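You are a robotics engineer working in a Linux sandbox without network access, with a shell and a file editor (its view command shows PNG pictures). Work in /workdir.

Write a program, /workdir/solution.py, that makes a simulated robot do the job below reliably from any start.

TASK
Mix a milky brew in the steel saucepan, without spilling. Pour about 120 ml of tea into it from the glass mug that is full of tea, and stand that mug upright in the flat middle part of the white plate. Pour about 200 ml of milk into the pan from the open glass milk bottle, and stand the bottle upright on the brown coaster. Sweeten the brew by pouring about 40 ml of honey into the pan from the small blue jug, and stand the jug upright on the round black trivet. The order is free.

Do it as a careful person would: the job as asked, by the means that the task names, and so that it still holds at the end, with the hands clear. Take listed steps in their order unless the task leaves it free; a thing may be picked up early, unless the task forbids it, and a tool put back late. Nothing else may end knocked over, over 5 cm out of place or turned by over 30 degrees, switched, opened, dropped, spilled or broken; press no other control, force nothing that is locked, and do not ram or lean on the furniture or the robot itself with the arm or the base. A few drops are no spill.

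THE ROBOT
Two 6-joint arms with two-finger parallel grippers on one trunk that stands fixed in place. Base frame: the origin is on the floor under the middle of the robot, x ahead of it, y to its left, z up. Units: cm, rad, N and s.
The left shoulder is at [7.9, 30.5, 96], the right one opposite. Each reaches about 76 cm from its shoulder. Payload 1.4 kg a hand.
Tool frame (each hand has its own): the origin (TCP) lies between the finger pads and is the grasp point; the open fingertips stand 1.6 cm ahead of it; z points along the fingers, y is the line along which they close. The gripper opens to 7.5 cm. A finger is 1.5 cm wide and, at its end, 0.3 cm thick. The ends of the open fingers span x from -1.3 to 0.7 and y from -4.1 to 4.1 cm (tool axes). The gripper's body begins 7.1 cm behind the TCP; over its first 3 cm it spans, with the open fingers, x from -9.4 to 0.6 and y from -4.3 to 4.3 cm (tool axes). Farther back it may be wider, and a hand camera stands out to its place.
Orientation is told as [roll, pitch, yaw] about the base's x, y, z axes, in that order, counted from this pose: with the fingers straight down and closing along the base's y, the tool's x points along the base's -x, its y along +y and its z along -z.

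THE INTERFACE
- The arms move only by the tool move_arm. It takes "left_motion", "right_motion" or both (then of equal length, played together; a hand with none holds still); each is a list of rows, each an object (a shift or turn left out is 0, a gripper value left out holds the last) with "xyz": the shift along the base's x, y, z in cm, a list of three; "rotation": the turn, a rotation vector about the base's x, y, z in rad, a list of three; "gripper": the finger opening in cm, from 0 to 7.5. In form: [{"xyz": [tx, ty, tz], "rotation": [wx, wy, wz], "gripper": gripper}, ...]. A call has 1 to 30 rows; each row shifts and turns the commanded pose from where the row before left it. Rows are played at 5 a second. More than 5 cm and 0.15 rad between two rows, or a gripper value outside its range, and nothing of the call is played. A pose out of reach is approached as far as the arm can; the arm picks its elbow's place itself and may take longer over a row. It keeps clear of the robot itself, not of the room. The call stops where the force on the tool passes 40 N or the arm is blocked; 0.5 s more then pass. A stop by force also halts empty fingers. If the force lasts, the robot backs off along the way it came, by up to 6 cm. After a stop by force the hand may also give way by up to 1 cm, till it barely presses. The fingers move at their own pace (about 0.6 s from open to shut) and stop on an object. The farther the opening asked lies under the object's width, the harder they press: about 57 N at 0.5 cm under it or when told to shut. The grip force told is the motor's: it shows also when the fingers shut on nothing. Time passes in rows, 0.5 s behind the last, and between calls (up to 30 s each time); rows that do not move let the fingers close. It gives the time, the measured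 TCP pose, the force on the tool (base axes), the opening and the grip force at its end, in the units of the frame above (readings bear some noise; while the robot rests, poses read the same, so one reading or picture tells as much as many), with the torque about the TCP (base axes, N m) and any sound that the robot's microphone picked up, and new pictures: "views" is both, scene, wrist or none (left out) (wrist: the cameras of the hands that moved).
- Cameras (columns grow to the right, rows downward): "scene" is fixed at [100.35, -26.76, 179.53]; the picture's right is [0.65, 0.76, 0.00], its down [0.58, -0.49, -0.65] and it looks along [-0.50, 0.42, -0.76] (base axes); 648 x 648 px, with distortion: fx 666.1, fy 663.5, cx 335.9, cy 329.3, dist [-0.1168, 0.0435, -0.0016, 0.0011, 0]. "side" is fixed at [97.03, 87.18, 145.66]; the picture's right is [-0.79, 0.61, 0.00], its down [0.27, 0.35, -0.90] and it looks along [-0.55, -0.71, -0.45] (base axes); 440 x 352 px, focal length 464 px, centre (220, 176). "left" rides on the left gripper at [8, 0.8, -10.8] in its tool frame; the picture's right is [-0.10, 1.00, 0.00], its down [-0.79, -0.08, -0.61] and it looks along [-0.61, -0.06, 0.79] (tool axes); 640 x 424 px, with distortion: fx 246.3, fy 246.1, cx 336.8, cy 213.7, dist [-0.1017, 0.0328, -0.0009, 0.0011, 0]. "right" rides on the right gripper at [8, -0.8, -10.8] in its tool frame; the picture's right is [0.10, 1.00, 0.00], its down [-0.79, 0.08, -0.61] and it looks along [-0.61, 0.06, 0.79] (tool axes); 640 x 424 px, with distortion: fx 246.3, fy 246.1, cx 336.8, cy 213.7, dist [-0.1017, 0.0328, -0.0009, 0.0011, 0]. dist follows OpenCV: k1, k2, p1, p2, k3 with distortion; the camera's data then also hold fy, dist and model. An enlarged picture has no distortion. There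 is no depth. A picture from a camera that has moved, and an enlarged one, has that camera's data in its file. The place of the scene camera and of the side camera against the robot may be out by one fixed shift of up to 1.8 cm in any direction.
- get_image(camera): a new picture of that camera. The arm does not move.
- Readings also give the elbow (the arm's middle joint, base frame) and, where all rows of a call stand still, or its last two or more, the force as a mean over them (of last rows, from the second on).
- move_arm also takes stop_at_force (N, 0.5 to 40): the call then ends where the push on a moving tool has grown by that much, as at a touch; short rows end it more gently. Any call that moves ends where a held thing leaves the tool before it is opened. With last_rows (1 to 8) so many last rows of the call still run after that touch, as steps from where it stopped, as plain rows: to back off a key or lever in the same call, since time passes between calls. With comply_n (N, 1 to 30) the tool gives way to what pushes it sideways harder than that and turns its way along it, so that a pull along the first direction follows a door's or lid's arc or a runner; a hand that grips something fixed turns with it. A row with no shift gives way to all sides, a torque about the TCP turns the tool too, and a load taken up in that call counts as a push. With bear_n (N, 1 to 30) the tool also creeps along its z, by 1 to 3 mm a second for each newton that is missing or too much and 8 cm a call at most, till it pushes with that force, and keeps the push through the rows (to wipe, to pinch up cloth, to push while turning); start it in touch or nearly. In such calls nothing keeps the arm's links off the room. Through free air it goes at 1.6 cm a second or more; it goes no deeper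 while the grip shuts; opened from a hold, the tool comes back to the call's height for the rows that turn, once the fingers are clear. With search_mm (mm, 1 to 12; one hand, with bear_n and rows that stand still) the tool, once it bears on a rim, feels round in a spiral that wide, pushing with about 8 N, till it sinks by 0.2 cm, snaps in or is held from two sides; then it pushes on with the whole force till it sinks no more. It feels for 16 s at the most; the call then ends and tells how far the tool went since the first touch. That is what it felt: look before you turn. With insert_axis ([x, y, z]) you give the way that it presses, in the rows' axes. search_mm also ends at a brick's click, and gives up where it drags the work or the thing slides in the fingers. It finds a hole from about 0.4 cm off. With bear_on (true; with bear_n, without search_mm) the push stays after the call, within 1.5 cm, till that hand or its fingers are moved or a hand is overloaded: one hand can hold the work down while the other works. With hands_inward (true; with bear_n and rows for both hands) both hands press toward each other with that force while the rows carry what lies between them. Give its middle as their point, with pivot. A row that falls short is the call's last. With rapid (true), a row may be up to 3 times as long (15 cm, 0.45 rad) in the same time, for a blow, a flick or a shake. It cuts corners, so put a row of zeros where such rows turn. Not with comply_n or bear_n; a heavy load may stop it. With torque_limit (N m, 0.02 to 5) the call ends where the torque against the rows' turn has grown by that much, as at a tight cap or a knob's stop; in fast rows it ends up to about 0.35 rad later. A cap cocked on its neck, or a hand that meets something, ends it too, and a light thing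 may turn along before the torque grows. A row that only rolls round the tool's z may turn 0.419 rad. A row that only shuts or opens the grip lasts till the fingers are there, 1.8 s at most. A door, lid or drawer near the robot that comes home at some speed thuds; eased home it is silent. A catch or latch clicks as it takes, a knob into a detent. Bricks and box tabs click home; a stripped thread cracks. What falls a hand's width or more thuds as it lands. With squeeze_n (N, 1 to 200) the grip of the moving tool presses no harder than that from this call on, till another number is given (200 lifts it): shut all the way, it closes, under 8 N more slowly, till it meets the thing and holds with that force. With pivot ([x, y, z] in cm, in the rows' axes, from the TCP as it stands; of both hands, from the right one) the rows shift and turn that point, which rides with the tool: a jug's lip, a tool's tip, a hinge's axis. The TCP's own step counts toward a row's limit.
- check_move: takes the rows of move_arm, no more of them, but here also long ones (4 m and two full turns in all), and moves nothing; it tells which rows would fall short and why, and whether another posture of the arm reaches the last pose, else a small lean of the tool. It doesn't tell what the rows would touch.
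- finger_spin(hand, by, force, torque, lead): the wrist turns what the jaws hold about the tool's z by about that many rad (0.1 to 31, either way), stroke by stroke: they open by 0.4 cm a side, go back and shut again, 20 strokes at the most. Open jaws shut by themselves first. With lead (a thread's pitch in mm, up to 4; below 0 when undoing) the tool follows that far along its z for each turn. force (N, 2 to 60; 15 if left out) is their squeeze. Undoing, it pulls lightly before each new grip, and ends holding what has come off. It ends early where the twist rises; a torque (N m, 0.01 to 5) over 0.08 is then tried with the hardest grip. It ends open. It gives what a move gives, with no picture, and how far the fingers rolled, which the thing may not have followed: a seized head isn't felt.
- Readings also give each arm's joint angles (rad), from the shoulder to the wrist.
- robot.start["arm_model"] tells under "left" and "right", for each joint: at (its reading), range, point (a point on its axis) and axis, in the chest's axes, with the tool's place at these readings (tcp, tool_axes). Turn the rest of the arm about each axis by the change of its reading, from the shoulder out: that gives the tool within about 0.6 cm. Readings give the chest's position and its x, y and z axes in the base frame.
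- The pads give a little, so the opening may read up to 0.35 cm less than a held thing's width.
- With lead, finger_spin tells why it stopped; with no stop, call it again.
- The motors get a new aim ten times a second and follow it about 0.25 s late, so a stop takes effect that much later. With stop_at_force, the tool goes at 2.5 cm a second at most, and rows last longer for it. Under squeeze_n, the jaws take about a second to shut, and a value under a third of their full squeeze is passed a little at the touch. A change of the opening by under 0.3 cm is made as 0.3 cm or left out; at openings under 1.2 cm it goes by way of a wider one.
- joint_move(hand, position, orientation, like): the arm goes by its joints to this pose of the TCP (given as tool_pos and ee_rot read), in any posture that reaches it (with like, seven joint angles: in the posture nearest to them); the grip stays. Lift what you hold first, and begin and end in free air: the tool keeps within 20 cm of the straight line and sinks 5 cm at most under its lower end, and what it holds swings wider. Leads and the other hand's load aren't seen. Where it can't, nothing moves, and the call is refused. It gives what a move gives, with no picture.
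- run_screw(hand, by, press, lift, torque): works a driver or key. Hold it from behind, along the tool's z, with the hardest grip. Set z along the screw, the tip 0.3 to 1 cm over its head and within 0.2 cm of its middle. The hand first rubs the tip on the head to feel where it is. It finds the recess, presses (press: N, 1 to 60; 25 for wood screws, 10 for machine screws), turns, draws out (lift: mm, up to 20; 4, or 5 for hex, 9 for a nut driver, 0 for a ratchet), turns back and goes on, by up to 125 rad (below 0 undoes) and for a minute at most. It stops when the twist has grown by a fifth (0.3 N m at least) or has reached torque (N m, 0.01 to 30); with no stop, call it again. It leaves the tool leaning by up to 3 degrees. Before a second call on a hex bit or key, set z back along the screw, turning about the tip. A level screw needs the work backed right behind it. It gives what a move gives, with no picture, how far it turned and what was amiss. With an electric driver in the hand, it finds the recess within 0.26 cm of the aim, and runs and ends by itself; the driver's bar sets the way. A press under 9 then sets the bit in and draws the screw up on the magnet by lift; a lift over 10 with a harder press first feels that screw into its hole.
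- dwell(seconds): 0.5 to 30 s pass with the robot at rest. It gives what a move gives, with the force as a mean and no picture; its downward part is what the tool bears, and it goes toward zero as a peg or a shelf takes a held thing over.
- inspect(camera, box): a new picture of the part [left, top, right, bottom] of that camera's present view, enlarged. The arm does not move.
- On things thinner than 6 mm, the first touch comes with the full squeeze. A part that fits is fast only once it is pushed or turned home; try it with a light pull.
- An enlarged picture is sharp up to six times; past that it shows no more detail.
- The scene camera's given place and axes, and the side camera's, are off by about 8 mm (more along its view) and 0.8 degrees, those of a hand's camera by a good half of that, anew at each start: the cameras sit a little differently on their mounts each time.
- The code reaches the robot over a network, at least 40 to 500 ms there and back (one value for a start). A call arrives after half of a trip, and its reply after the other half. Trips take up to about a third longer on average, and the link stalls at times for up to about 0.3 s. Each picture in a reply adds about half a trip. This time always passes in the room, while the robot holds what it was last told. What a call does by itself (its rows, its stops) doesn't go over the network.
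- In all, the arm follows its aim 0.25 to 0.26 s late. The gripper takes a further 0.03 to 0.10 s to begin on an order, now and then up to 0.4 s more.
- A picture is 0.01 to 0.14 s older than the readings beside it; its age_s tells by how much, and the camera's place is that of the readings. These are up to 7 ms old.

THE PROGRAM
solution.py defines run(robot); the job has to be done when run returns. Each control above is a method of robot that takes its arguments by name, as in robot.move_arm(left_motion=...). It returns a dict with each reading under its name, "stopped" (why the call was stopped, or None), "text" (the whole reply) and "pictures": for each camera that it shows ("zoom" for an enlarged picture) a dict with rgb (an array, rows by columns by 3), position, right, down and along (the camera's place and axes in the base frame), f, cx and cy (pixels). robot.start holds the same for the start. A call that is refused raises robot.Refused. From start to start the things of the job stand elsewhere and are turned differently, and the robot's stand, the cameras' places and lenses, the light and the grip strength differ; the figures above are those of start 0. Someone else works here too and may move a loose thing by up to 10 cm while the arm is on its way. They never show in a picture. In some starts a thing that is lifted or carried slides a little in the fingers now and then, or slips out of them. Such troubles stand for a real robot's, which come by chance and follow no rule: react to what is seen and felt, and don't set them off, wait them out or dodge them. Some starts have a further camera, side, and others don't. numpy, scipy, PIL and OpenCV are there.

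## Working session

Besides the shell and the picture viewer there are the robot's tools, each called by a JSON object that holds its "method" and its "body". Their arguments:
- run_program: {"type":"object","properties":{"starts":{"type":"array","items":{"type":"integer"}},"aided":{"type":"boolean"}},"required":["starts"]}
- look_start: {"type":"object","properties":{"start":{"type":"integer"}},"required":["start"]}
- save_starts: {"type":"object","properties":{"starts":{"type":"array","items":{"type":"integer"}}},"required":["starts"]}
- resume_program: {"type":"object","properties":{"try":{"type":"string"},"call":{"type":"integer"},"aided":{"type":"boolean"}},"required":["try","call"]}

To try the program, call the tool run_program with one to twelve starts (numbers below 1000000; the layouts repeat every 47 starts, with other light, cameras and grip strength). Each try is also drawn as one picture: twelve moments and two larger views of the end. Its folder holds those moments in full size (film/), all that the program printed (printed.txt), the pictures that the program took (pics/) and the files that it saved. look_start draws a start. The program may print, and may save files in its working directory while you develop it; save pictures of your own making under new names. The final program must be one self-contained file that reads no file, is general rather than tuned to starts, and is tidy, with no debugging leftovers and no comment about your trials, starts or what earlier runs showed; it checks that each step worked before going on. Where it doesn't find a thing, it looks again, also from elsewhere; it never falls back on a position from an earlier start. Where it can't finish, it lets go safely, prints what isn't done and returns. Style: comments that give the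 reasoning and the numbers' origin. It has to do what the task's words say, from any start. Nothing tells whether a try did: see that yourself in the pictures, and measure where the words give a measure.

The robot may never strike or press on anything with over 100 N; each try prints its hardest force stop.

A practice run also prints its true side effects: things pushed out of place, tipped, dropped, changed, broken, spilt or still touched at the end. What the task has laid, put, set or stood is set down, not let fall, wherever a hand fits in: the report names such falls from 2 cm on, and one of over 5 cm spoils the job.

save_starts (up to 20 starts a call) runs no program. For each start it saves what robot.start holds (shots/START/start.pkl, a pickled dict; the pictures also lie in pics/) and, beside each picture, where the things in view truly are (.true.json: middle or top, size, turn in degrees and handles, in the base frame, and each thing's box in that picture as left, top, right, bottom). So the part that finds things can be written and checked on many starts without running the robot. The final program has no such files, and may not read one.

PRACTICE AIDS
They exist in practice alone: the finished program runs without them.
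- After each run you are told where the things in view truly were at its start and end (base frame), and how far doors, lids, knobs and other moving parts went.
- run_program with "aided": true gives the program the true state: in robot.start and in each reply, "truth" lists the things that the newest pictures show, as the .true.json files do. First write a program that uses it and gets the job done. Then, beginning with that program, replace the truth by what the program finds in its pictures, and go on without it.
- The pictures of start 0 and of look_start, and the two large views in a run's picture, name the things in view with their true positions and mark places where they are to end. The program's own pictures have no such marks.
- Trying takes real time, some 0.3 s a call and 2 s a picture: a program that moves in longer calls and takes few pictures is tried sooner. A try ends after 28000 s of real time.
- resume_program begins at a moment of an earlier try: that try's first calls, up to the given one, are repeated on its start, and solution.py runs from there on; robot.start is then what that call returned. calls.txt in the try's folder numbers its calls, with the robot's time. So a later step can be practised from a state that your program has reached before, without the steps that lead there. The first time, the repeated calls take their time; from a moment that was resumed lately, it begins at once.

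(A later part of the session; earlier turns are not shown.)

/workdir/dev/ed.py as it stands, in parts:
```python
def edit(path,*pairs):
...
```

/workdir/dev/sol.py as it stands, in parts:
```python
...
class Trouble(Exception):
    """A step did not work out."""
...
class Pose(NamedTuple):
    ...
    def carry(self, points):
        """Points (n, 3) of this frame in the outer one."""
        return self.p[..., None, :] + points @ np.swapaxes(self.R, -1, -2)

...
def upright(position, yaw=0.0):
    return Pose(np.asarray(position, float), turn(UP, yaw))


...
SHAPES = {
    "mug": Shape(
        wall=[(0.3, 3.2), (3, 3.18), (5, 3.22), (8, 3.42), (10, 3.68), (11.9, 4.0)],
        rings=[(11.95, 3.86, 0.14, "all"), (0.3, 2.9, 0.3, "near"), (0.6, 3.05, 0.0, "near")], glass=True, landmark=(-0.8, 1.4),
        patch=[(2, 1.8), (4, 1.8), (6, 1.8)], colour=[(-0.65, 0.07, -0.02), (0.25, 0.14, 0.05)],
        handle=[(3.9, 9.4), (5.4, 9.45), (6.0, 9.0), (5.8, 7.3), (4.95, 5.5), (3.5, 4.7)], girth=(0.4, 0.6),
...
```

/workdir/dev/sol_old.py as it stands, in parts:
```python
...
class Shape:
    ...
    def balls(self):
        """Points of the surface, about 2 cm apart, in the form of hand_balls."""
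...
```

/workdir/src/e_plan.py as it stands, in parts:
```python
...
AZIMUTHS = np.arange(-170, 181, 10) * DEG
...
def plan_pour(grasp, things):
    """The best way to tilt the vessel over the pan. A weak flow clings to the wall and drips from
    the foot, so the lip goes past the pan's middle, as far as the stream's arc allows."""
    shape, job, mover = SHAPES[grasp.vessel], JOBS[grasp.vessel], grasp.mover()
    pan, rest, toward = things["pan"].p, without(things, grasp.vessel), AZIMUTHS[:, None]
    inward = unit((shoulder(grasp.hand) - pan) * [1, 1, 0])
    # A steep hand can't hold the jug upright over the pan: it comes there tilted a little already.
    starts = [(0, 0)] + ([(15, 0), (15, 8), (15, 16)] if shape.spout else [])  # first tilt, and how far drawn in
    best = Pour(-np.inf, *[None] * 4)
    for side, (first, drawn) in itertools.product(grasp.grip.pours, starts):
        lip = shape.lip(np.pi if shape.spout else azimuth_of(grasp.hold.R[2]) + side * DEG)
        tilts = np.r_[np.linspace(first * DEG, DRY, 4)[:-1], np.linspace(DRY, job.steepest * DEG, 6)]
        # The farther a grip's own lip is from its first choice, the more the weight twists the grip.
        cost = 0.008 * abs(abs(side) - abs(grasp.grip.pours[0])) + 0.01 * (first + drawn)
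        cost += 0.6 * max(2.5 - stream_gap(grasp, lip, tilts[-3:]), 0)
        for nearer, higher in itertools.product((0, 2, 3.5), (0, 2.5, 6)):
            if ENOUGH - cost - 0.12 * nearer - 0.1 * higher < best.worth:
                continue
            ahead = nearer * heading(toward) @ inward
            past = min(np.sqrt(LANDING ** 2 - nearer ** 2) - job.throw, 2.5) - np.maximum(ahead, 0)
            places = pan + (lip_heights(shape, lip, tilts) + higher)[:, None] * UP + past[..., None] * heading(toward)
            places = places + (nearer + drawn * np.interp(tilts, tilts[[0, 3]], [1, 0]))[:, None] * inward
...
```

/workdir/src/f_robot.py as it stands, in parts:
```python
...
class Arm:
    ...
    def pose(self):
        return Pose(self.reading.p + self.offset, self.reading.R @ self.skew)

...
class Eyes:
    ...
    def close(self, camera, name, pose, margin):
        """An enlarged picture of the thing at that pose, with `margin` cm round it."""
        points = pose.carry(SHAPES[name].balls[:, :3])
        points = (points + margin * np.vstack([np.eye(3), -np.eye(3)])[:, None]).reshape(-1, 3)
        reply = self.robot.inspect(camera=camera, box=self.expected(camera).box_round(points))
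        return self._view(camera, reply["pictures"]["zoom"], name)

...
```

```bash
cd /workdir; cat src/f_robot.py
```

```text
# ---------------------------------------------------------------- driving the arms

EMPTY = 3.0   # fingers that have shut farther than this hold none of the vessels
LEVER = 17.0  # a turn of the hand counts as the way of a point this far from its axis, cm


def gap_between(a, b):
    """The shift and the turn (a rotation vector) that lead from pose `a` to pose `b`."""
    return b.p - a.p, turn_vector(b.R @ np.swapaxes(a.R, -1, -2))


class Arm:
    """One arm. Its joints are soft: a full bottle pulls the hand down by 6 cm. So each joint is
    commanded beyond its aim, by what the load will bend it and by a trim for its friction.
    `reading` and `command` are in the robot's terms; `pose` and `aim` are mended by what the
    hand's camera has shown of the reading's error."""

    def __init__(self, robot, hand):
        self.robot, self.hand = robot, hand
        self.offset, self.skew = np.zeros(3), np.eye(3)  # that error: base frame, tool frame
        self.read(robot.start)
        self.aim = self.command = self.pose
        self.vessel = self.hold = None
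        self.weight, self.centre = 0.0, np.zeros(3)  # the load that the command allows for (N, tool frame)
        self.trim = np.zeros(6)

    def read(self, reply):
        axes = Rotation.from_euler("xyz", reply[f"{self.hand}_ee_rot"]).as_matrix() @ np.diag([-1.0, 1.0, -1.0])
        self.reading = Pose(np.array(reply[f"{self.hand}_tool_pos"], float), axes)
        self.opening = reply[f"{self.hand}_grip_width"]
        self.time = reply["time_s"]  # DEV

    @property
    def pose(self):
        return Pose(self.reading.p + self.offset, self.reading.R @ self.skew)

    def mend(self, twist, shift):
        """Takes note that the hand is truly turned by `twist` and shifted by `shift` from its pose."""
        own = turn(turn_vector(twist) @ self.pose.R)
        self.offset, self.skew = self.offset + shift, self.skew @ own
        self.aim = Pose(self.aim.p + shift, self.aim.R @ own)

    def mover(self):
        return Mover(self.hand, self.vessel, self.hold, self.opening)

    def load(self):
        """The held vessel's pose."""
        return self.pose @ self.hold

    def angles(self, tool):
        return joint_angles(self.hand, Pose(tool.p - self.offset, tool.R @ self.skew.T))

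    def commands_for(self, path, weights):
        lead = self.trim - np.asarray(weights)[..., None] * sag(self.hand, path, self.centre)
        return tool_pose(self.hand, self.angles(path) + lead)

    def play(self, rows, **options):
        reply = self.robot.move_arm(**{f"{self.hand}_motion": rows}, **options)
        self.read(reply)
        if reply["stopped"]:
            # The command is now where the hand stood, and a load has pulled the hand down from there.
            self.weight *= self.opening > EMPTY
            self.aim, self.trim = self.pose, np.zeros(6)
            self.command = self.commands_for(self.pose, self.weight)
            raise Trouble(f"the {self.hand} arm was stopped: {reply['stopped']}")
        if self.vessel and self.opening < EMPTY:
            self.weight = 0.0
            raise Trouble(f"the {self.vessel} slipped out of the {self.hand} hand")

    def step_through(self, commands):
        """Plays one row for each of the commands. The robot rounds rows, so that is done here
        already, and each row makes up for the rounding of the last."""
        rows = []
        for command in zip(*chain(commands)):
            shift, twist = gap_between(self.command, Pose(*command))
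            shift *= min(1, 4.9 / (np.linalg.norm(shift) + 1e-9))
            twist *= min(1, 0.148 / (np.linalg.norm(twist) + 1e-9))
            shift, twist = shift.round(2), twist.round(4)
            rows.append({"xyz": shift.tolist(), "rotation": twist.tolist()})
            self.command = Pose(self.command.p + shift, turn(twist) @ self.command.R)
        self.play(rows)

    def drive(self, commands, pace):
        """Takes the command along a path at up to `pace` cm a row, easing in and out of each call."""
        path = chain(self.command, commands)
        shifts, turns = gap_between(path.at(slice(-1)), path.at(slice(1, None)))
        steps = np.maximum(np.linalg.norm(shifts, axis=1), LEVER * np.linalg.norm(turns, axis=1)) + 1e-6
        run = np.r_[0, np.cumsum(steps)]
        axes_at = Slerp(run, Rotation.from_matrix(path.R))
        stops = np.linspace(0, run[-1], int(run[-1] / (26 * pace)) + 2)
        for begin, end in zip(stops, stops[1:]):
            count = int((end - begin) / pace) + 4
            speeds = np.minimum(np.minimum(np.arange(count), np.arange(count)[::-1]) + 0.5, 3)
            at = np.minimum(begin + (end - begin) * np.cumsum(speeds) / speeds.sum(), run[-1])
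            self.step_through(Pose(np.stack([np.interp(at, run, column) for column in path.p.T], -1),
                                   axes_at(at).as_matrix()))

    def go(self, path, pace=2.4, keep_trim=False):
        """Moves the hand along a path of poses. The trim only holds for the last direction."""
        path = chain(path)
        self.aim, self.trim = path.at(-1), self.trim * keep_trim
        self.drive(self.commands_for(path, self.weight), pace)

    def settle(self, within=0.2, tries=4):
        """Trims the command until the hand reads its aim. Friction takes under 2 degrees."""
        for _ in range(tries):
            shift, twist = gap_between(self.pose, self.aim)
            if max(np.linalg.norm(shift), LEVER * np.linalg.norm(twist) / 1.5) < within:
                return
            missing = self.angles(self.aim) - self.angles(self.pose)
            self.trim = np.clip(self.trim + 0.9 * missing, -2 * DEG, 2 * DEG)
            self.go(self.aim, 1.0, keep_trim=True)

    def borne(self):
        """The weight that bends the joints as they read now, give or take 0.7 N of friction."""
        give = sag(self.hand, self.pose, self.centre)
        return float(give @ (self.angles(self.pose) - joint_angles(self.hand, self.command)) / (give @ give))

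    def grip(self, opening):
        self.play([{"gripper": float(opening)}, {}, {}, {}])

    def wait(self, seconds):
        self.read(self.robot.dwell(seconds=seconds))


# ---------------------------------------------------------------- looking

SURE = 0.7  # from this verdict of judge on, a thing counts as found; bare worktop gets under 0.4


def thing_screens(name, pose):
    """Balls that hide what the thing hides."""
    balls = SHAPES[name].balls
    return placed(balls + [0, 0, 0, 1.0] * (balls[:, 3:] == 0), pose)


class Eyes:
    """Takes pictures, with the cameras' errors mended and what hides things marked, and keeps
    the map `things`: the pose of each thing that stands on the worktop."""

    def __init__(self, robot, arms):
        self.robot, self.arms, self.things = robot, arms, {}
        self.settled = set()  # vessels that have been seen on their mats
        self.lost = {}  # where things that are off the map were last
        self.first = dict(robot.start["pictures"])
        self.fixed = ["scene"]  # the fixed cameras that agree with the map
        self.mends = {name: upright(np.zeros(3)) for name in self.first}  # a hand's is in its tool frame
        self.whites = {name: worktop_tone(View(picture)) for name, picture in self.first.items() if name not in arms}
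        self.first_readings = {hand: arm.reading for hand, arm in arms.items()}

    def _view(self, camera, picture, about, reading=None):
        mend = self.mends[camera]
        if camera in self.arms:
            mend = self.arms[camera].pose @ mend @ (reading or self.arms[camera].reading).inverse()
        view = View(picture, mend)
        view.white = self.whites.get(camera, view.white)
        return self.screened(view, about)

    def screened(self, view, about):
        """The view with all that may hide the thing `about` marked."""
        screens = [arm_screens(hand, arm.pose, arm.opening) for hand, arm in self.arms.items()]
        solid = dict(self.things, **{arm.vessel: arm.load() for arm in self.arms.values() if arm.vessel})
        screens += [thing_screens(name, pose) for name, pose in solid.items() if name != about and not SHAPES[name].flat]
        screens, view = np.vstack(screens), copy.copy(view)
        # A camera can't be hidden by its own housing and stalk.
        view.screens = screens[np.linalg.norm(screens[:, :3] - view.eye, axis=1) > screens[:, 3] + 2.5]
        return view

    def expected(self, camera, about=None):
        """The camera as it stands now, without taking a picture: to tell what it would see."""
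        return self._view(camera, self.first[camera], about, self.first_readings.get(camera))

    def shows(self, camera, name):
        return shown(self.expected(camera, name), SHAPES[name], self.things[name])

    def wide(self, camera, about=None):
        return self._view(camera, self.robot.get_image(camera=camera)["pictures"][camera], about)

    def close(self, camera, name, pose, margin):
        """An enlarged picture of the thing at that pose, with `margin` cm round it."""
        points = pose.carry(SHAPES[name].balls[:, :3])
        points = (points + margin * np.vstack([np.eye(3), -np.eye(3)])[:, None]).reshape(-1, 3)
        reply = self.robot.inspect(camera=camera, box=self.expected(camera).box_round(points))
        return self._view(camera, reply["pictures"]["zoom"], name)

    def height_at(self, name, place):
        """The height at which the thing stands there: a vessel may stand on its mat."""
        job = JOBS.get(name)
        if job and job.mat in self.things and np.hypot(*(place - self.things[job.mat].p)[:2]) < SHAPES[job.mat].width:
            return COUNTER + job.seat
        return COUNTER

    def verify(self, camera, name, guess, across):
        """The thing's pose by an enlarged picture, and how sure that is."""
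        view, shape = self.close(camera, name, guess, across + 1), SHAPES[name]
        pose, sure = locate(view, shape, guess, across, 0.015, turned=not shape.glass)
        pose = faced(view, shape, pose) if shape.labels else pose
        keep("verify " + camera, view, name, pose, sure=sure)  # DEV
        return stood(view, shape, pose, self.height_at(name, pose.p)), sure

    def search(self, view, camera, name, around=None):
        """Looks for the thing all over the worktop within reach, or up to 12 cm `around` a pose.
        The likeliest places in the wide picture are checked in enlarged ones. Tells if it is found."""
        view, best = self.screened(view, name), (None, SURE)
        places = grid([40, 54, 68, 82], np.arange(-63, 78, 14), [COUNTER])
        if around is not None:
            places = grid([-6.5, 6.5], [-6.5, 6.5], [COUNTER]) + around.p * [1, 1, 0]
        tiles = [upright(place, 0.0 if around is None else azimuth_of(around.R[:, 0])) for place in places]
        others = without(self.things, name, *[job.mat for vessel, job in JOBS.items() if vessel == name],
                         *[vessel for vessel, job in JOBS.items() if job.mat == name])
        for guess in candidates(view, SHAPES[name], tiles, grid(span(7, 0.5), span(7, 0.5), [0]), 0.3, 4, others):
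            if shown(view, SHAPES[name], guess) > 0.4:
                best = max(best, self.verify(camera, name, guess, 1.5), key=lambda pair: pair[1])
            if best[1] > SURE + 0.2:
                break
        if best[0] is not None:
            self.things[name] = best[0]
        return best[0] is not None

    def search_missing(self, camera):
        """The things that stand out most come first, as each one found rules its place out."""
        held = [arm.vessel for arm in self.arms.values()]
        missing = [name for name in ("trivet", "plate", "pan", "jug", "bottle", "coaster", "mug")
                   if name not in self.things and name not in held]
        view = self.wide(camera) if missing else None
        for name in missing:
            self.search(view, camera, name)

    def resected(self, view, tilt):
        """The turn and shift by which the view's camera is truly off, going by the things on the map."""
        seen = {}
        for name, pose in self.things.items():
            own = self.screened(view, name)
            if shown(own, SHAPES[name], pose) > 0.4:
                found, sure = locate(own, SHAPES[name], pose, 6, tilt)
                if sure > SURE:
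                    seen[name] = found
        print("resect by", list(seen))  # DEV
        keep("resect", view, None, None, seen={n: tuple(p) for n, p in seen.items()}, things={n: tuple(p) for n, p in self.things.items()})  # DEV
        return resect(view, seen, self.things) if len(seen) >= 3 else None

    def calibrate_hand(self, arm):
        """Mends the camera's mount by the fingers and the hand's axes by the things. Gives the
        shift of the map against the arm's reading, or None if too few things are in view."""
        arm.mend(arm.reading.R @ arm.pose.R.T, -arm.offset)
        self.mends[arm.hand] = upright(np.zeros(3))
        picture = self.robot.get_image(camera=arm.hand)["pictures"][arm.hand]
        self.whites[arm.hand] = worktop_tone(self._view(arm.hand, picture, None))
        self.mends[arm.hand] = mount_error(View(picture), arm.pose)
        view = self._view(arm.hand, picture, None)
        error = self.resected(view, 0.05)
        if error is None:
            return None
        twist, shift = error
        print("hand", arm.hand, turn_vector(twist) / DEG, shift, view.eye - arm.pose.p)  # DEV
        arm.mend(twist, shift + (np.eye(3) - twist) @ (view.eye - arm.pose.p))
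        return shift

    def calibrate_side(self):
        if "side" in self.first and "side" not in self.fixed:
            view = self.wide("side")
            error = self.resected(view, 0.015)
            if error is not None:
                twist, shift = error
                self.mends["side"] = Pose(view.eye + shift - twist @ view.eye, twist)
                self.fixed.append("side")

    def shift_map(self, by):
        for name, pose in self.things.items():
            self.things[name] = pose.shifted(by)
        for camera in self.fixed:
            self.mends[camera] = self.mends[camera].shifted(by)
        for arm in self.arms.values():
            arm.mend(np.eye(3), by)

    def face(self, name, cameras):
        """Settles how the thing is turned. Glass may mislead one view, so the views' scores are summed."""
        shape, pose = SHAPES[name], self.things[name]
        turns = all_round(shape)
        scores = np.zeros(len(turns))
        for camera in cameras:
            if self.shows(camera, name) > 0.4:
                view = self.close(camera, name, pose, 5)
                found, sure = locate(view, shape, pose, 1.5, 0.015)
                if sure > SURE - 0.15:
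                    scores += turn_scores(view, shape, Pose(found.p, pose.R), turns)
        self.things[name] = pose @ upright(np.zeros(3), turns[scores.argmax()])

    def confirm(self, name):
        """Looks at where a vessel that was just put down truly stands."""
        for camera in self.fixed:
            if self.shows(camera, name) > 0.4:
                found, sure = self.verify(camera, name, self.things[name], 2.0)
                print("confirm", name, camera, found.p - self.things[name].p, wrap(azimuth_of(found.R[:, 0]) - azimuth_of(self.things[name].R[:, 0])) / DEG, round(sure, 2))  # DEV
                if sure > SURE - 0.15:
                    self.things[name] = found
                    return

    def refresh(self):
        """Checks the map against the fixed cameras. Gives the things that aren't where they were;
        those that aren't found nearby are taken off the map."""
        views, changed = {}, []
        for name, pose in list(self.things.items()):
            camera = next((camera for camera in self.fixed if self.shows(camera, name) > 0.5), None)
            if camera is None or name in self.settled:
                continue
            views[camera] = views.get(camera) or self.wide(camera)
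            view = self.screened(views[camera], name)
            found, sure = follow(view, SHAPES[name], pose, grid(span(1, 0.1), span(1, 0.1), [0]),
                                 [0.2, 0.2, 0.01, 0.005, 0.005, 0.03], details=not SHAPES[name].glass)
            if sure > SURE and np.linalg.norm(found.p - pose.p) < 0.7:
                continue
            print("doubt", name, camera, round(sure, 2), found.p - pose.p, round(self.shows(camera, name), 2))  # DEV
            found, sure = self.verify(camera, name, pose, 1.5)
            if sure > SURE - 0.1 and np.linalg.norm(found.p - pose.p) < 1.0:
                continue
            changed.append(name)
            if not self.search(view, camera, name, pose):
                self.lost[name] = self.things.pop(name)
        return changed
```

```bash
cd /workdir; cat src/g_cook.py; cat dev/spy.py dev/p11.py
```

```text
# ---------------------------------------------------------------- the job

CLOSE_SURE = 0.4  # SURE for a hand's camera at close range, where glass shows few edges
ATTEMPTS = 24     # errands in all; five do when nothing goes wrong


class Cook:
    def __init__(self, robot):
        self.arms = {hand: Arm(robot, hand) for hand in SIDE}
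        self.eyes = Eyes(robot, self.arms)
        self.things = self.eyes.things
        self.first_places = {}
        self.full, self.left = {}, {}  # what each vessel held before its pour, and holds now, ml
        self.poured = set()
        self.failures = []  # grasps that went wrong
        self.errand = self.stand = None

    # ------------------------------------------------------------ getting about

    def fold(self, arm):
        """Takes the arm from its first pose to behind the worktop's edge. The fingers may stand
        close to the things, so they first go straight back at their own height."""
        out = hanging(arm.hand, SIDE[arm.hand] * azimuth_of(arm.pose.p - shoulder(arm.hand))).p
        arm.go(chain(Pose(np.r_[out[:2], arm.pose.p[2]], arm.pose.R), Pose(out, arm.pose.R)))
        arm.go(sweep(arm.hand, arm.aim, hanging(arm.hand, PARKED)))

    def travel(self, arm, end, watch=True):
        """Goes to that pose, and checks after each leg that no one has moved anything."""
        if self.is_parked(arm):
            arm.go(sweep(arm.hand, arm.aim, lookout(arm.hand)))
        legs, room = arm.mover().route(arm.aim, end, without(self.things, arm.vessel))
        print("travel room", round(float(room), 1), len(legs))  # DEV
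        if watch and room < 0:
            raise Trouble(f"the {arm.hand} arm finds no clear way")
        for leg in legs:
            arm.go(leg, 2.4 if arm.vessel is None else 1.6)
            moved = watch and self.eyes.refresh()
            if moved:
                raise Trouble(f"not where it was: {', '.join(moved)}")

    @staticmethod
    def is_parked(arm):
        return np.linalg.norm(arm.aim.p - hanging(arm.hand, PARKED).p) < 8

    def park(self, arm):
        if not self.is_parked(arm):
            self.travel(arm, lookout(arm.hand), watch=False)
            arm.go(sweep(arm.hand, arm.aim, hanging(arm.hand, PARKED)))

    def survey(self):
        """Completes the map, and brings it and all cameras into line with the arms' readings."""
        eyes = self.eyes
        eyes.search_missing("scene")
        for arm in self.arms.values():
            arm.go(sweep(arm.hand, arm.aim, lookout(arm.hand)))
        shifts = [shift for shift in map(eyes.calibrate_hand, self.arms.values()) if shift is not None]
        if shifts:
            eyes.shift_map(-np.mean(shifts, 0) * [1, 1, 0])
        eyes.calibrate_side()
        for camera in eyes.fixed + list(SIDE):
            eyes.search_missing(camera)
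        for name in self.things:
            if not SHAPES[name].flat and name not in eyes.settled:
                eyes.face(name, ["scene", *SIDE])
        for arm in self.arms.values():
            self.park(arm)
        self.first_places = {**self.things, **self.first_places}

    # ------------------------------------------------------------ taking

    def aim_at(self, arm, name):
        """Finds the vessel from where the hand will come at it. It stands upright where the map has
        it, so what the hand's camera sees otherwise is the error of the arm's reading."""
        shape, pose = SHAPES[name], self.things[name]
        view = self.eyes.close(arm.hand, name, pose, 2.5)
        found, sure = locate(view, shape, pose, 2.5, 0.03 if name == "mug" else 0.05)
        if shape.labels:
            found, sure = follow(view, shape, faced(view, shape, found), grid(*[span(0.9, 0.1)] * 3), [0.3] * 3 + [0.02, 0.02, 0.05])
        keep("aim", view, name, found, sure=sure)  # DEV
        print("aim", found.p - pose.p, found.R[:2, 2] / DEG, wrap(azimuth_of(found.R[:, 0]) - azimuth_of(pose.R[:, 0])) / DEG, round(sure, 2))  # DEV
        if sure < CLOSE_SURE:
            raise Trouble(f"the {arm.hand} hand doesn't see the {name} before it")
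        twist = turn(np.cross(found.R[:, 2], UP))
        arm.mend(twist, pose.p - arm.pose.p - twist @ (found.p - arm.pose.p))
        if name != "mug":  # whose clear handle shows better from above
            self.things[name] = upright(pose.p, azimuth_of(found.R[:, 0]))
            if shape.spout and np.linalg.norm(turn_vector(self.things[name].R @ pose.R.T)) > 8 * DEG:
                raise Trouble(f"the {name} is turned otherwise than it seemed")

    def home_in(self, arm, name):
        """The same from nearer by, for the shift alone."""
        shape, pose = SHAPES[name], self.things[name]
        view = self.eyes.close(arm.hand, name, pose, 0.8)
        found, sure = follow(view, shape, pose, grid(*[span(0.6, 0.1)] * 3), [0.3] * 3 + [0.01, 0.01, 0.05])
        keep("home", view, name, found, sure=sure)  # DEV
        print("home", found.p - pose.p, found.R[:2, 2] / DEG, round(sure, 2))  # DEV
        if sure < CLOSE_SURE:
            raise Trouble(f"the {arm.hand} hand has lost sight of the {name}")
        arm.mend(np.eye(3), middle_of(shape, pose) - middle_of(shape, found))

    def take(self, grasp):
        arm, name, shape = self.arms[grasp.hand], grasp.vessel, SHAPES[grasp.vessel]
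        self.eyes.settled.discard(name)
        self.stand = stand = best_stand(grasp, self.things[name], self.things, [JOBS[name].mat])
        goal = grasp.mover().tool_for(stand.pose)
        away = slides(goal, stand.way).at(0).p - goal.p
        self.travel(arm, goal.shifted(away))
        arm.settle(0.4)
        self.aim_at(arm, name)
        for share in (0.8, 0.4, 0.0):
            arm.go(goal.shifted(share * away), 1.0, keep_trim=True)
            arm.settle()
            self.home_in(arm, name)
        arm.go(goal, 1.0, keep_trim=True)
        arm.settle()
        self.shut_on(arm, grasp)
        arm.weight = JOBS[name].weight(self.left.get(name))
        arm.go(arm.aim, 0.8)
        arm.go(slides(arm.aim, stand.lift).at(slice(None, None, -1)), 0.8)
        self.see_hold(arm)

    def shut_on(self, arm, grasp):
        """Shuts the fingers. Their opening tells whether they hold the vessel where they should."""
        name, shape = grasp.vessel, SHAPES[grasp.vessel]
        arm.grip(0)
        print("shut", name, arm.opening)  # DEV
        if name == "jug" and grasp.grip.pours and 6.17 < arm.opening < 7:
            # The fingertips are on the belly, where the jug would swing between them.
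            arm.grip(OPEN)
            arm.go(arm.aim.shifted(0.45 * UP), 0.5, keep_trim=True)
            arm.settle(0.1)
            arm.grip(0)
            print("shut again", name, arm.opening)  # DEV
        if abs(arm.opening - grasp.grip.width) > 0.7:
            raise Trouble(f"the fingers shut to {arm.opening} cm on the {name}")
        hold = arm.pose.inverse() @ self.things.pop(name)
        axis = hold.p + grasp.grip.height * hold.R[:, 2]
        arm.vessel, arm.hold = name, hold.shifted(-axis * [0, 1, 0])  # the pads have centred it
        arm.centre = arm.hold.carry(shape.centre[None])[0]
        self.hold0 = arm.hold  # DEV
        self.see_hold(arm)

    def see_hold(self, arm):
        """Takes note of how the vessel has slid in the fingers. Gives the picture."""
        name, shape, view = arm.vessel, SHAPES[arm.vessel], self.eyes.wide(arm.hand, arm.vessel)
        load, hold = arm.load(), self.hold0
        if shape.glass:
            arm.hold = arm.hold.shifted(-slid_down(view, shape, load) * arm.hold.R[:, 2])
            print("hold", name, round((hold.p - arm.hold.p) @ hold.R[:, 2], 2), np.round(slid_down.dev, 2), arm.opening)  # DEV
        else:
            found, sure = follow(view, shape, load, grid([0], [0], span(1, 0.1)) @ load.R.T, [0.2] * 3 + [0.03] * 3)
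            if sure > SURE:
                arm.hold = arm.pose.inverse() @ found
            print("hold", name, arm.hold.p - hold.p, turn_vector(arm.hold.R @ hold.R.T) / DEG, round(sure, 2), arm.opening)  # DEV
        keep("hold", view, name, arm.load(), w=arm.opening, tool=tuple(arm.pose), t=arm.time)  # DEV
        return view

    def sight_load(self, arm):
        """Mends the arm's reading by where a fixed camera sees the held vessel among the things."""
        shape, load = SHAPES[arm.vessel], arm.load()
        for camera in self.eyes.fixed:
            if shown(self.eyes.expected(camera, arm.vessel), shape, load) > 0.4:
                view = self.eyes.close(camera, arm.vessel, load, 3)
                found, sure = locate(view, shape, load, 2.0, 0.04)
                shift = stood(view, shape, found, load.p[2]).p - upright(middle_of(shape, load) - shape.height / 2 * UP).p
                keep("load " + camera, view, arm.vessel, found, sure=sure, load=tuple(load))  # DEV
                print("load", camera, shift, found.R[:2, 2] / DEG, load.R[:2, 2] / DEG, round(sure, 2))  # DEV
                if sure > SURE - 0.15:
                    aim = arm.aim
                    arm.mend(np.eye(3), shift * [1, 1, 0])
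                    arm.go(aim, 0.8)
                    return

    # ------------------------------------------------------------ pouring

    def pour(self, arm):
        name = arm.vessel
        self.see_hold(arm)
        pour = plan_pour(self.errand.grasp._replace(hold=arm.hold), self.things)
        print("pour", name, round(pour.worth, 2))  # DEV
        if pour.worth < 0:
            self.errand = self.errand._replace(pours=False, rest_at=self.stand.pose)
            raise Trouble(f"held like this, the {name} can't be tilted over the pan")
        self.travel(arm, arm.mover().tool_for(pour.vessel_at(pour.tilts[0])))
        arm.settle(0.4)
        self.see_hold(arm)
        self.sight_load(arm)
        (self.pour_by_level if SHAPES[name].glass else self.pour_honey)(arm, pour)
        self.poured.add(name)

    def lean(self, arm, pour, start, end):
        """Tilts the vessel at leisure, within the range in which nothing runs out."""
        arm.go(arm.mover().tool_for(pour.vessel_at(np.linspace(start, end, 9))), 1.8)
        arm.settle(0.3)

    def tip(self, arm, pour, tilts, volume):
        """Tilts the vessel to each of `tilts`, one a row, while it empties down to `volume`."""
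        path = arm.mover().tool_for(pour.vessel_at(np.asarray(tilts)))
        weights = np.linspace(arm.weight, JOBS[arm.vessel].weight(volume), len(tilts))
        arm.aim, arm.weight = path.at(-1), weights[-1]
        arm.step_through(arm.commands_for(path, weights))

    def gauge(self, arm, expected, doubt):
        """What the upright vessel holds, ml, given what it should hold and how doubtful that is."""
        arm.wait(1.0)
        view = self.see_hold(arm)
        volume = liquid_volume(view, None, SHAPES[arm.vessel], arm.load(), expected, doubt)
        keep("gauge", view, arm.vessel, arm.load(), expected=expected, doubt=doubt, volume=volume)  # DEV
        print("gauge", arm.vessel, round(expected), volume and round(volume))  # DEV
        return volume

    def pour_by_level(self, arm, pour):
        """Pours in portions. The vessel's shape tells the tilt that leaves a given amount in it, but
        the hand's true tilt is some degrees off, and a degree is 7 ml of tea or 16 ml of milk. So a
        little over half is poured first, and the level after it tells how far off the tilt is."""
        name, shape, job = arm.vessel, SHAPES[arm.vessel], JOBS[arm.vessel]
        tilts = np.arange(110, 30, -0.5) * DEG
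        stays = shape.retained(tilts)
        ready, rate, bias = {"mug": (42, 1.5, 0.0), "bottle": (72, 0.8, 5.0)}[name] * np.array(DEG)
        held = self.left.get(name, job.usual)
        self.left[name] = self.gauge(arm, held, 0.2 * job.usual) or held
        goal = self.full.setdefault(name, self.left[name]) - job.millilitres
        for _ in range(3):
            held = self.left[name]
            if held - goal < 0.05 * job.millilitres:
                break
            expected = max(goal + 0.03 * (held - goal), held - 0.55 * job.millilitres if held - goal > 0.8 * job.millilitres else 0)
            top = min(np.interp(expected, stays, tilts) + bias, (job.steepest + 6) * DEG)
            self.lean(arm, pour, pour.tilts[0], ready)
            self.see_hold(arm)  # DEV
            self.left[name] = expected
            # A brisk tilt makes a stream that leaves the lip instead of running down the wall.
            self.tip(arm, pour, np.r_[np.linspace(ready, top - 10 * rate, 4)[1:], top - rate * np.arange(10)[::-1], top, top], expected)
            print("top", name, round(top / DEG, 1), "read", round(np.arccos(arm.load().R[2, 2]) / DEG, 1))  # DEV
            self.tip(arm, pour, top - np.array([4, 11, 18, 25, 30, 33]) * DEG, expected)
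            self.lean(arm, pour, top - 33 * DEG, pour.tilts[0])
            self.left[name] = self.gauge(arm, expected, 0.3 * job.millilitres) or expected
            arm.weight = job.weight(self.left[name])
            bias = top - np.interp(self.left[name], stays, tilts) + 2 * DEG * (held - self.left[name] < 5)
        say(name, round(self.full[name]), "->", round(self.full[name] - self.left[name]), "bias", round(bias / DEG, 1), end="; ")  # DEV

    def pour_honey(self, arm, pour):
        """The jug hides its level, so it is tilted until honey shows in its spout. The first 3 degrees
        beyond that bring the honey to the lip, and each further one pours 2.5 ml."""
        name, job = arm.vessel, JOBS[arm.vessel]
        if name not in self.full:
            self.lean(arm, pour, pour.tilts[0], 55 * DEG)
            areas, tilts = [0.0], [55 * DEG]
            while areas[-1] < 0.3 and tilts[-1] < 78 * DEG:
                tilts.append(tilts[-1] + 2 * DEG)
                self.tip(arm, pour, [tilts[-1]] * 3, job.usual)
                areas.append(amber_area(self.see_hold(arm), arm.load()))
                print("amber", round(tilts[-1] / DEG), round(np.arccos(arm.load().R[2, 2]) / DEG, 1), round(areas[-1], 2))  # DEV
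            onset = np.interp(0.3, areas[-2:], tilts[-2:])
            self.full[name], self.honey_top = job.usual, onset + (3 + job.millilitres / 2.5) * DEG
            start = tilts[-1]
        else:
            start = 55 * DEG
            self.lean(arm, pour, pour.tilts[0], start)
        top, self.left[name] = self.honey_top, job.usual - job.millilitres
        self.tip(arm, pour, np.linspace(start, top, 10)[1:], job.usual - job.millilitres / 2)
        for _ in range(2):
            arm.wait(1.5)
            self.see_hold(arm)
            self.tip(arm, pour, [top] * 3, self.left[name])
        print("top jug", round(top / DEG, 1), "read", round(np.arccos(arm.load().R[2, 2]) / DEG, 1))  # DEV
        say("jug top", round(top / DEG, 1), end="; ")  # DEV
        self.tip(arm, pour, top - np.arange(1, 7) * 4 * DEG, self.left[name])
        arm.wait(2.0)  # the last thread of honey breaks off
        self.lean(arm, pour, top - 24 * DEG, pour.tilts[0])

    # ------------------------------------------------------------ putting down

    def put(self, arm):
        name, job, rest_at = arm.vessel, JOBS[arm.vessel], self.errand.rest_at
        self.see_hold(arm)
        grasp = self.errand.grasp._replace(hold=arm.hold)
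        self.stand = stand = plan_on_mat(grasp, self.things) if rest_at is None else best_stand(grasp, rest_at, self.things)
        print("put", name, stand.pose.p, round(stand.worth, 2))  # DEV
        self.travel(arm, slides(grasp.mover().tool_for(stand.pose), stand.lift).at(0))
        arm.settle(0.4)
        self.see_hold(arm)
        self.sight_load(arm)
        goal = arm.mover().tool_for(stand.pose)
        arm.go(chain(slides(goal, stand.lift).at(slice(1, -1)), goal.shifted(0.8 * UP)), 0.8)
        arm.settle(0.25)
        # The hand stops making up for the weight as it sinks, so whatever is below takes it over.
        path, weights = line(arm.aim, goal.shifted(-0.7 * UP), 10), np.linspace(1.3, 0, 10).clip(0, 1) * arm.weight
        arm.aim, arm.weight = path.at(-1), 0.0
        arm.step_through(arm.commands_for(path, weights))
        load = arm.load()
        print("down", load.p - stand.pose.p, load.R[:2, 2] / DEG, round(arm.borne(), 1))  # DEV
        if abs(load.p[2] - stand.pose.p[2]) > 1.5:
            arm.weight = job.weight(self.left.get(name))
            raise Trouble(f"the {name} came down {load.p[2] - stand.pose.p[2]:.1f} cm off the height of its place")
        arm.go(arm.pose, 0.5)
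        self.things[name] = upright(np.r_[load.p[:2], stand.pose.p[2]], azimuth_of(load.R[:, 0]))
        arm.vessel = None
        self.withdraw(arm)
        self.eyes.confirm(name)
        if self.on_mat(name):
            self.eyes.settled.add(name)

    def withdraw(self, arm):
        """Opens the hand, draws it off the way that was planned for this grip, and parks the arm."""
        arm.weight = 0.0
        arm.grip(OPEN)
        arm.go(slides(arm.aim, self.stand.way).at(slice(None, None, -1)), 1.0)
        self.park(arm)

    # ------------------------------------------------------------ the course of the job

    def on_mat(self, name):
        job = JOBS[name]
        return (name in self.things and job.mat in self.things
                and np.hypot(*(self.things[name].p - self.things[job.mat].p)[:2]) < job.leeway + 2.0)

    def unfinished(self):
        return [name for name in JOBS if name not in self.poured or not self.on_mat(name)]

    def preference(self, grasp):
        """What counts for a grasp besides room: that it hasn't failed, and shows the liquid's level."""
        failed = sum(other.hand == grasp.hand and np.allclose(other.hold.R, grasp.hold.R) for other in self.failures)
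        shape, eye = SHAPES[grasp.vessel], grasp.hold.inverse().carry(np.array([[8, 0.8 * SIDE[grasp.hand], -10.8]]))[0]
        bare = np.mean(~shape.labelled(azimuth_of(eye) + span(55 * DEG, 5 * DEG), 5.0, 0.3))
        return -0.3 * failed - (0.0 if grasp.vessel in self.poured else 4 * max(0.2 - bare, 0))

    def choose(self):
        """The next errand: in the order of JOBS, unless a vessel is hemmed in and another isn't."""
        # The strip of worktop that the jug first stands in is bare, and so are the vessels' first places.
        spots = [pose.p * [1, 1, 0] + COUNTER * UP for name, pose in self.first_places.items() if name in JOBS]
        errands = []
        for name in self.unfinished():
            if {name, "pan", JOBS[name].mat} <= set(self.things):
                strip = self.first_places.get("jug", self.things[name]).p + grid([0], span(24, 6), [0])
                errands.append(plan_errand(name, self.things, name not in self.poured, np.vstack([strip, *spots]), self.preference))
                e = errands[-1]  # DEV
                print("errand", name, round(e.worth, 2), e.grasp.hand, e.grasp.grip.height, e.pours, e.rest_at and e.rest_at.p)  # DEV
                if errands[-1].tightest() > -0.3:
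                    break
        return max((errand for errand in errands if errand.tightest() > -0.9), key=Errand.tightest, default=None)

    def recover(self):
        """After trouble: a vessel still held is brought upright; empty hands go back and look anew."""
        arm = self.arms[self.errand.grasp.hand]
        if arm.vessel and arm.opening > EMPTY:
            load = arm.load()
            level = Pose(load.p, turn(turn_vector(Rotation.align_vectors([UP], [load.R[:, 2]])[0].as_matrix())) @ load.R)
            arm.go(line(arm.aim, Pose(arm.pose.p + 2 * UP, arm.mover().tool_for(level).R)), 1.6)
            for camera in self.eyes.fixed:
                self.eyes.search_missing(camera)
            return
        if arm.vessel:
            self.eyes.lost[arm.vessel], arm.vessel = arm.load(), None
        self.failures.append(self.errand.grasp)
        self.withdraw(arm)
        self.eyes.refresh()
        self.survey()

    def work(self):
        for arm in self.arms.values():
            self.fold(arm)
        self.survey()
        for _ in range(ATTEMPTS):
            try:
                arm = next((arm for arm in self.arms.values() if arm.vessel), None)
                if arm is None:
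                    self.eyes.refresh()
                    errand = self.choose()
                    if errand is None:
                        break
                    self.errand, arm = errand, self.arms[errand.grasp.hand]
                    self.take(errand.grasp)
                if self.errand.pours and arm.vessel not in self.poured:
                    self.pour(arm)
                self.put(arm)
            except Trouble as trouble:
                say(trouble)  # DEV
                self.recover()
        for name in self.unfinished():
            say("Not done:", name)  # DEV


def run(robot):
    Cook(robot).work()


# ---- development wrapper
import pickle, sys, traceback
np.set_printoptions(precision=2, suppress=True, linewidth=220)
exec('''NAMES={'glass mug':'mug','steel saucepan':'pan','glass milk bottle':'bottle','milk jug':'jug','white plate':'plate','coaster':'coaster','trivet':'trivet'}''')
def truth_map(truth):
    T={}
    for t in truth or []:
        n=NAMES.get(t['name'])
        if not n or n in T: continue
        c=np.array(t.get('centre',t.get('top')),float);y=np.radians(t['yaw'])
        c=c-heading(y)*{'mug':1.2,'pan':9.2,'jug':1.85}.get(n,0);c[2]=t['foot_top_z'][0] if 'foot_top_z' in t else 90
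        T[n]=upright(c,y)
    return T
LOG=[];OUT=[sys.stdout];VIEWS=[]
def say(*a,**k): print(*a,file=OUT[0],**k);print(*a)
def jpg(rgb): return cv2.imencode('.jpg',rgb,[cv2.IMWRITE_JPEG_QUALITY,96,cv2.IMWRITE_JPEG_SAMPLING_FACTOR,cv2.IMWRITE_JPEG_SAMPLING_FACTOR_444])[1]
def keep(tag,view,name=None,pose=None,**more):
    "log a view with a fitted pose"
    if not hasattr(view,'_jpg'): view._jpg=jpg(view.rgb)
    VIEWS.append(dict(tag=tag,call=len(LOG),jpg=view._jpg,cam=tuple(view.camera),focal=view.focal,centre=view.centre,dist=view.dist,white=view.white,
        screens=view.screens.astype(np.float32),name=name,pose=None if pose is None else tuple(pose),**more))
    return len(VIEWS)-1
class Spy:
    def __init__(s,robot): s._r=robot;s.start=robot.start;s.Refused=robot.Refused;s.truth=truth_map(robot.start.get('truth'));s.raw=robot.start.get('truth')
    def __getattr__(s,k):
        f=getattr(s._r,k)
        def g(**kw):
            r=f(**kw);s.last=r;LOG.append((k,kw,{a:b for a,b in r.items() if a!='pictures'}))
            if r.get('truth'): s.truth.update(truth_map(r['truth']));s.raw=r['truth']
            if k=='move_arm':
                h='left' if 'left_motion' in kw else 'right'
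                print(f"   #{len(LOG)} t={r['time_s']} {h} n={len(kw[h+'_motion'])}",np.array(r[h+'_tool_pos']),'F',np.array(r[h+'_contact_force']),'w',r[h+'_grip_width'],r[h+'_grasp_force'],r['stopped'] or '',
                      *[f'{a}: {b}' for a,b in r.items() if not a.startswith(('left_','right_','chest')) and a not in('pictures','text','time_s','stopped','truth') and 'allow a turn' not in a])
            return r
        return g
_run=globals().get('run')
def run(robot):
    OUT[0]=sys.stdout;sys.stdout=open('out.txt','w')
    try: (globals().get('main') or _run)(Spy(robot))
    except Exception: traceback.print_exc(file=sys.stdout);traceback.print_exc(file=OUT[0],limit=-3)
    pickle.dump((LOG,VIEWS),open('log.pkl','wb'));sys.stdout.close();sys.stdout=OUT[0]
def main(robot):
    C=Cook(robot)
    _s=C.survey
    def survey():
        _s()
        if robot.truth and not hasattr(C,'told'):
            C.told=1
            for n,p in C.things.items(): print('map',n,p.p-robot.truth[n].p,round(wrap(azimuth_of(p.R[:,0])-azimuth_of(robot.truth[n].R[:,0]))/DEG))
    C.survey=survey
    C.work()
    say('t',round(max(a.time for a in C.arms.values())),'calls',len(LOG))
```

```bash
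cd /workdir/dev; cat ed.py show.py; cat t22.py t23.py; cat common3.py; ls /workdir; ls /workdir/tries 2>/dev/null | tail -12
```

```text
def edit(path,*pairs):
    path='/workdir/src/'+path if '/' not in path else path
    s=open(path).read()
    for p in pairs:
        if len(p)==2:
            assert s.count(p[0])==1,(path,p[0],s.count(p[0]));s=s.replace(*p)
        else:
            a=s.index(p[0]);b=s.index(p[1],a) if p[1] else len(s);s=s[:a]+p[2]+s[b:]
    open(path,'w').write(s)
from sol import *
import pickle,sys,glob
np.set_printoptions(precision=2,suppress=True,linewidth=200)
def last(s): return sorted(glob.glob(f'/workdir/runs/*_start{s}'))[-1] if str(s).isdigit() else glob.glob(f'/workdir/runs/{s}*')[0]
def logs(s): return pickle.load(open(last(s)+'/log.pkl','rb'))
def view(d):
    c=Pose(*d['cam']);v=View(dict(rgb=cv2.imdecode(d['jpg'],1),position=c.p,right=c.R[:,0],down=c.R[:,1],along=c.R[:,2],f=d['focal'][0],fy=d['focal'][1],cx=d['centre'][0]+.5,cy=d['centre'][1]+.5,dist=d['dist']))
    v.white=d['white'];v.screens=d['screens'].astype(float);return v
def dots(im,v,P,col,r=1.2):
    for u in v.project(P):
        if np.abs(u).max()<3000: cv2.circle(im,(int(u[0]*16),int(u[1]*16)),int(r*16),col,-1,cv2.LINE_AA,4)
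def drawn(v,items=(),marks=None):
    im=v.rgb[:,:,::-1].copy()
    for n,p in items:
        P,_=seen_outline(v,SHAPES[n],p);ok=v.sees(P);dots(im,v,P[ok],(0,255,0));dots(im,v,P[~ok],(0,0,255),.8)
    if marks is not None: dots(im,v,np.array(marks),(255,255,0),1)
    return im[::-1,::-1].copy() if v.camera.R[2,1]>0.05 else im
def sheet(items,cols=4,w=480,out='/workdir/viz/m.png'):
    from mont import montage
    montage([(t,im[:,:,::-1]) for t,im in items],out,cols,w)
def pic(d,over=True): return drawn(view(d),[(d['name'],Pose(*d['pose']))] if over and d['pose'] is not None else [],d.get('marks') if over else None)
if __name__=='__main__':
    items=[]
    for s in sys.argv[1].split(','):
        L,V=logs(s);sel=sys.argv[2] if len(sys.argv)>2 else ''
        if sel=='?': print([(i,d['tag'],d['name']) for i,d in enumerate(V)]);continue
        idx=eval(sel) if sel[:1] in '[r' and sel[:2]!='re' and sel[:2]!='ri' and sel else [i for i,d in enumerate(V) if __import__('re').search(sel,f"{d['tag']} {d['name']}")]
        items+=[(f"{s}/{i} {V[i]['tag']}",pic(V[i],len(sys.argv)<6)) for i in idx if i<len(V)]
    if items: sheet(items[:40],*[int(a) for a in sys.argv[3:5]])
from sol import *
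from t4 import tm as truth
import sys,time,builtins
np.set_printoptions(precision=1,suppress=True,linewidth=200)
import sol
sol.print=lambda *a,**k:None
def sim(s):
    C=Cook.__new__(Cook);C.things=T=dict(truth(s));C.first_places=dict(T);C.poured=set();C.failures=[];out=[];t0=time.time();worst=9
    for _ in range(10):
        e=C.choose()
        if e is None: break
        g=e.grasp;n=g.vessel;h=g.hand;m=g.mover();st=best_stand(g,T[n],T,[JOBS[n].mat]);goal=m.tool_for(st.pose)
        rooms=[Mover(h).route(lookout(h),slides(goal,st.way).at(0),T)[1]]
        at=slides(goal,st.lift).at(0);del T[n]
        if e.pours:
            P=plan_pour(g,T);to=m.tool_for(P.vessel_at(P.tilts[0]));rooms.append(m.route(at,to,T)[1]);at=to;C.poured.add(n)
        st=plan_on_mat(g,T) if e.rest_at is None else best_stand(g,e.rest_at,T);goal=m.tool_for(st.pose)
        rooms.append(m.route(at,slides(goal,st.lift).at(0),T)[1]);T[n]=st.pose
        rooms.append(Mover(h).route(slides(goal,st.way).at(0),lookout(h),T)[1])
        out.append(f"{n[0]}{h[0].upper()}{'p' if e.pours else ''}{'' if e.rest_at is None else '>'} {e.tightest():.1f}"+(f" {np.array(rooms,float)}" if min(rooms)<1 else ''))
    print(s,' | '.join(out),C.unfinished() or '',f'{time.time()-t0:.0f}s',flush=True)
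for s in eval(sys.argv[1]): sim(s)
from t4 import *
G=all_grasps('jug')
for s in eval(sys.argv[1]):
    T=tm(s);j=T['jug'];spots=np.vstack([j.p+grid([0],span(24,6),[0]),T['mug'].p,T['bottle'].p])
    tk=np.array([best_stand(g,j,T).worth for g in G]);steep=np.array([bool(g.grip.pours) for g in G])
    po=np.array([plan_pour(g,T).worth if g.grip.pours else -9 for g in G]);en=np.array([plan_on_mat(g,T).worth for g in G])
    e=plan_errand('jug',T,True,spots)
    print(s,'jug',j.p[:2],round(azimuth_of(j.R[:,0])/DEG),'pan',T['pan'].p[:2],f"take any {tk.max():.1f} {gs(G[tk.argmax()])} steep {tk[steep].max():.1f} pour {po.max():.1f} {gs(G[po.argmax()])} both {np.minimum(tk,po).max():.1f} end {en.max():.1f} -> {e.worth:.1f} {gs(e.grasp)} {e.pours}",flush=True)
def prep(robot):
    C=Cook(robot);C.things.update(robot.truth)
    for a in C.arms.values(): C.fold(a)
    robot.get_image(camera='scene');C.things.update(robot.truth);return C
def direct(C,v,pours=True,hand=None):
    G=[g for g in all_grasps(v) if hand in(None,g.hand)];t=np.array([best_stand(g,C.things[v],C.things).worth for g in G]);o=np.argsort(-t)[:10]
    return max([G[i] for i in o],key=lambda g:min(best_stand(g,C.things[v],C.things).worth,plan_pour(g,C.things).worth if pours else 9,plan_on_mat(g,C.things).worth))
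def shots(C,a,tag,cams):
    for c in cams:
        if c in C.eyes.first:
            if c==a.hand: keep(tag,C.eyes.wide(c,a.vessel),a.vessel,a.load())
            else: keep(tag,C.eyes.close(c,a.vessel,a.load().shifted(-3*UP),7),a.vessel,a.load())
def tru(robot,v):
    t=[t for t in robot.raw if NAMES.get(t['name'])==v]
    return (t[0]['centre'],t[0]['yaw'],t[0]['tilt']) if t else ([0]*3,0,0)
def tip(C,a,P,tilts,V):
    path=a.mover().tool_for(P.vessel_at(np.array(tilts,float)*DEG));a.aim=path.at(-1);a.weight=JOBS[a.vessel].weight(V)
    a.step_through(a.commands_for(path,a.weight))
def tilt_of(a): return round(np.degrees(np.arccos(a.load().R[2,2])),1)
SHAPES['pan2']=SHAPES['pan']
def off_pan(g,T):
    "a pour onto the table"
    best=None
    for p in [T['coaster'].p*[1,1,0]+[0,0,90],T['plate'].p*[1,1,0]+[0,0,90],T['pan'].p+[-10,20,0],T['pan'].p+[-6,-32,0]]:
        P=plan_pour(g,dict(T,pan2=T['pan'],pan=upright(p,0)))
        if best is None or P.worth>best.worth: best=P
    return best
dev
pics
runs
shots
solution.py
src
start0
viz
```

```bash
cd /workdir/dev; export OMP_NUM_THREADS=1 OPENBLAS_NUM_THREADS=1
cat > /tmp/e.py <<'E'
from ed import edit
edit('f_robot.py',
('''    def close(self, camera, name, pose, margin):
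        """An enlarged picture of the thing at that pose, with `margin` cm round it."""
        points = pose.carry(SHAPES[name].balls[:, :3])
''','''    def close(self, camera, name, pose, margin, turned=False):
        """An enlarged picture of the thing at that pose, however it is `turned`, with `margin` cm round it."""
        points = (pose @ upright(np.zeros(3), AZIMUTHS * turned)).carry(SHAPES[name].balls[:, :3]).reshape(-1, 3)
'''),
("view, shape = self.close(camera, name, guess, across + 1), SHAPES[name]","view, shape = self.close(camera, name, guess, across + 1, True), SHAPES[name]"),
("view = self.close(camera, name, pose, 5)","view = self.close(camera, name, pose, 2.5, True)"),
('''        reply = self.robot.move_arm(**{f"{self.hand}_motion": rows}, **options)
''','''        try:
            reply = self.robot.move_arm(**{f"{self.hand}_motion": rows})
        except self.robot.Refused as refusal:
            raise Trouble(f"the {self.hand} arm refused a move: {refusal}") from None
'''),
("def play(self, rows, **options):","def play(self, rows):"),
)
edit('e_plan.py',
("    starts = [(0, 0)] + ([(15, 0), (15, 8), (15, 16)] if shape.spout else [])  # first tilt, and how far drawn in",
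 "    starts = [(0, 0)] + (list(itertools.product((15, 27, 38), (0, 8))) if shape.spout else [])  # tilt, and how far drawn in"),
("+ 0.01 * (first + drawn)","+ 0.005 * first + 0.01 * drawn"),
)
E
python3 /tmp/e.py; ./build.sh spy.py p11.py; time python3 t23.py "[1,8,17,18]" & time python3 t23.py "[23,25,42,46]"; wait
```

```text
1 jug [38.7 -9.3] -98 pan [57.   5.2] take any 2.1 l55/-30 steep -5.0 pour 0.3 l74/12 both -5.0 end 2.2 -> -0.7 l55/-30 False
23 jug [42. -3.] -110 pan [57.   5.2] take any 2.2 r70/-150 steep -6.7 pour 0.3 l74/12 both -6.7 end 2.1 -> -0.7 l55/-30 False
8 jug [ 38.3 -11.2] 70 pan [57.  -4.8] take any 2.2 r70/30 steep 2.1 pour 0.3 r74/-12 both 0.3 end 2.1 -> -0.2 r74/-12 True
25 jug [ 42. -13.] -110 pan [57.  -4.8] take any 2.1 r70/-150 steep -10.5 pour 0.3 r74/-12 both -9.0 end 2.1 -> -0.7 l26/-25 False
17 jug [40.9 -6.4] -101 pan [57.  -4.8] take any 2.1 r70/-150 steep -5.4 pour 0.3 r74/-12 both -5.4 end 2.1 -> -0.7 l55/-30 False
42 jug [41.3  6.3] -84 pan [57.   5.2] take any 2.1 l70/-30 steep 2.1 pour 0.3 l74/12 both 0.3 end 2.1 -> -0.2 l74/12 True
18 jug [45.6 19.6] -103 pan [62.  20.2] take any 2.2 r18/-160 steep -2.9 pour 0.3 l74/12 both -2.9 end 1.4 -> -0.7 r18/-160 False
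46 jug [40.2 -8.2] -102 pan [57.  -4.8] take any 2.1 r70/-150 steep -5.6 pour 0.3 r74/-12 both -5.6 end 2.1 -> -0.7 l18/-25 FalseTraceback (most recent call last):
  File "/tmp/e.py", line 1, in <module>
    from ed import edit
ModuleNotFoundError: No module named 'ed'

real	0m45.449s
user	0m44.931s
sys	0m0.056s

real	0m47.422s
user	1m31.984s
sys	0m0.144s
```

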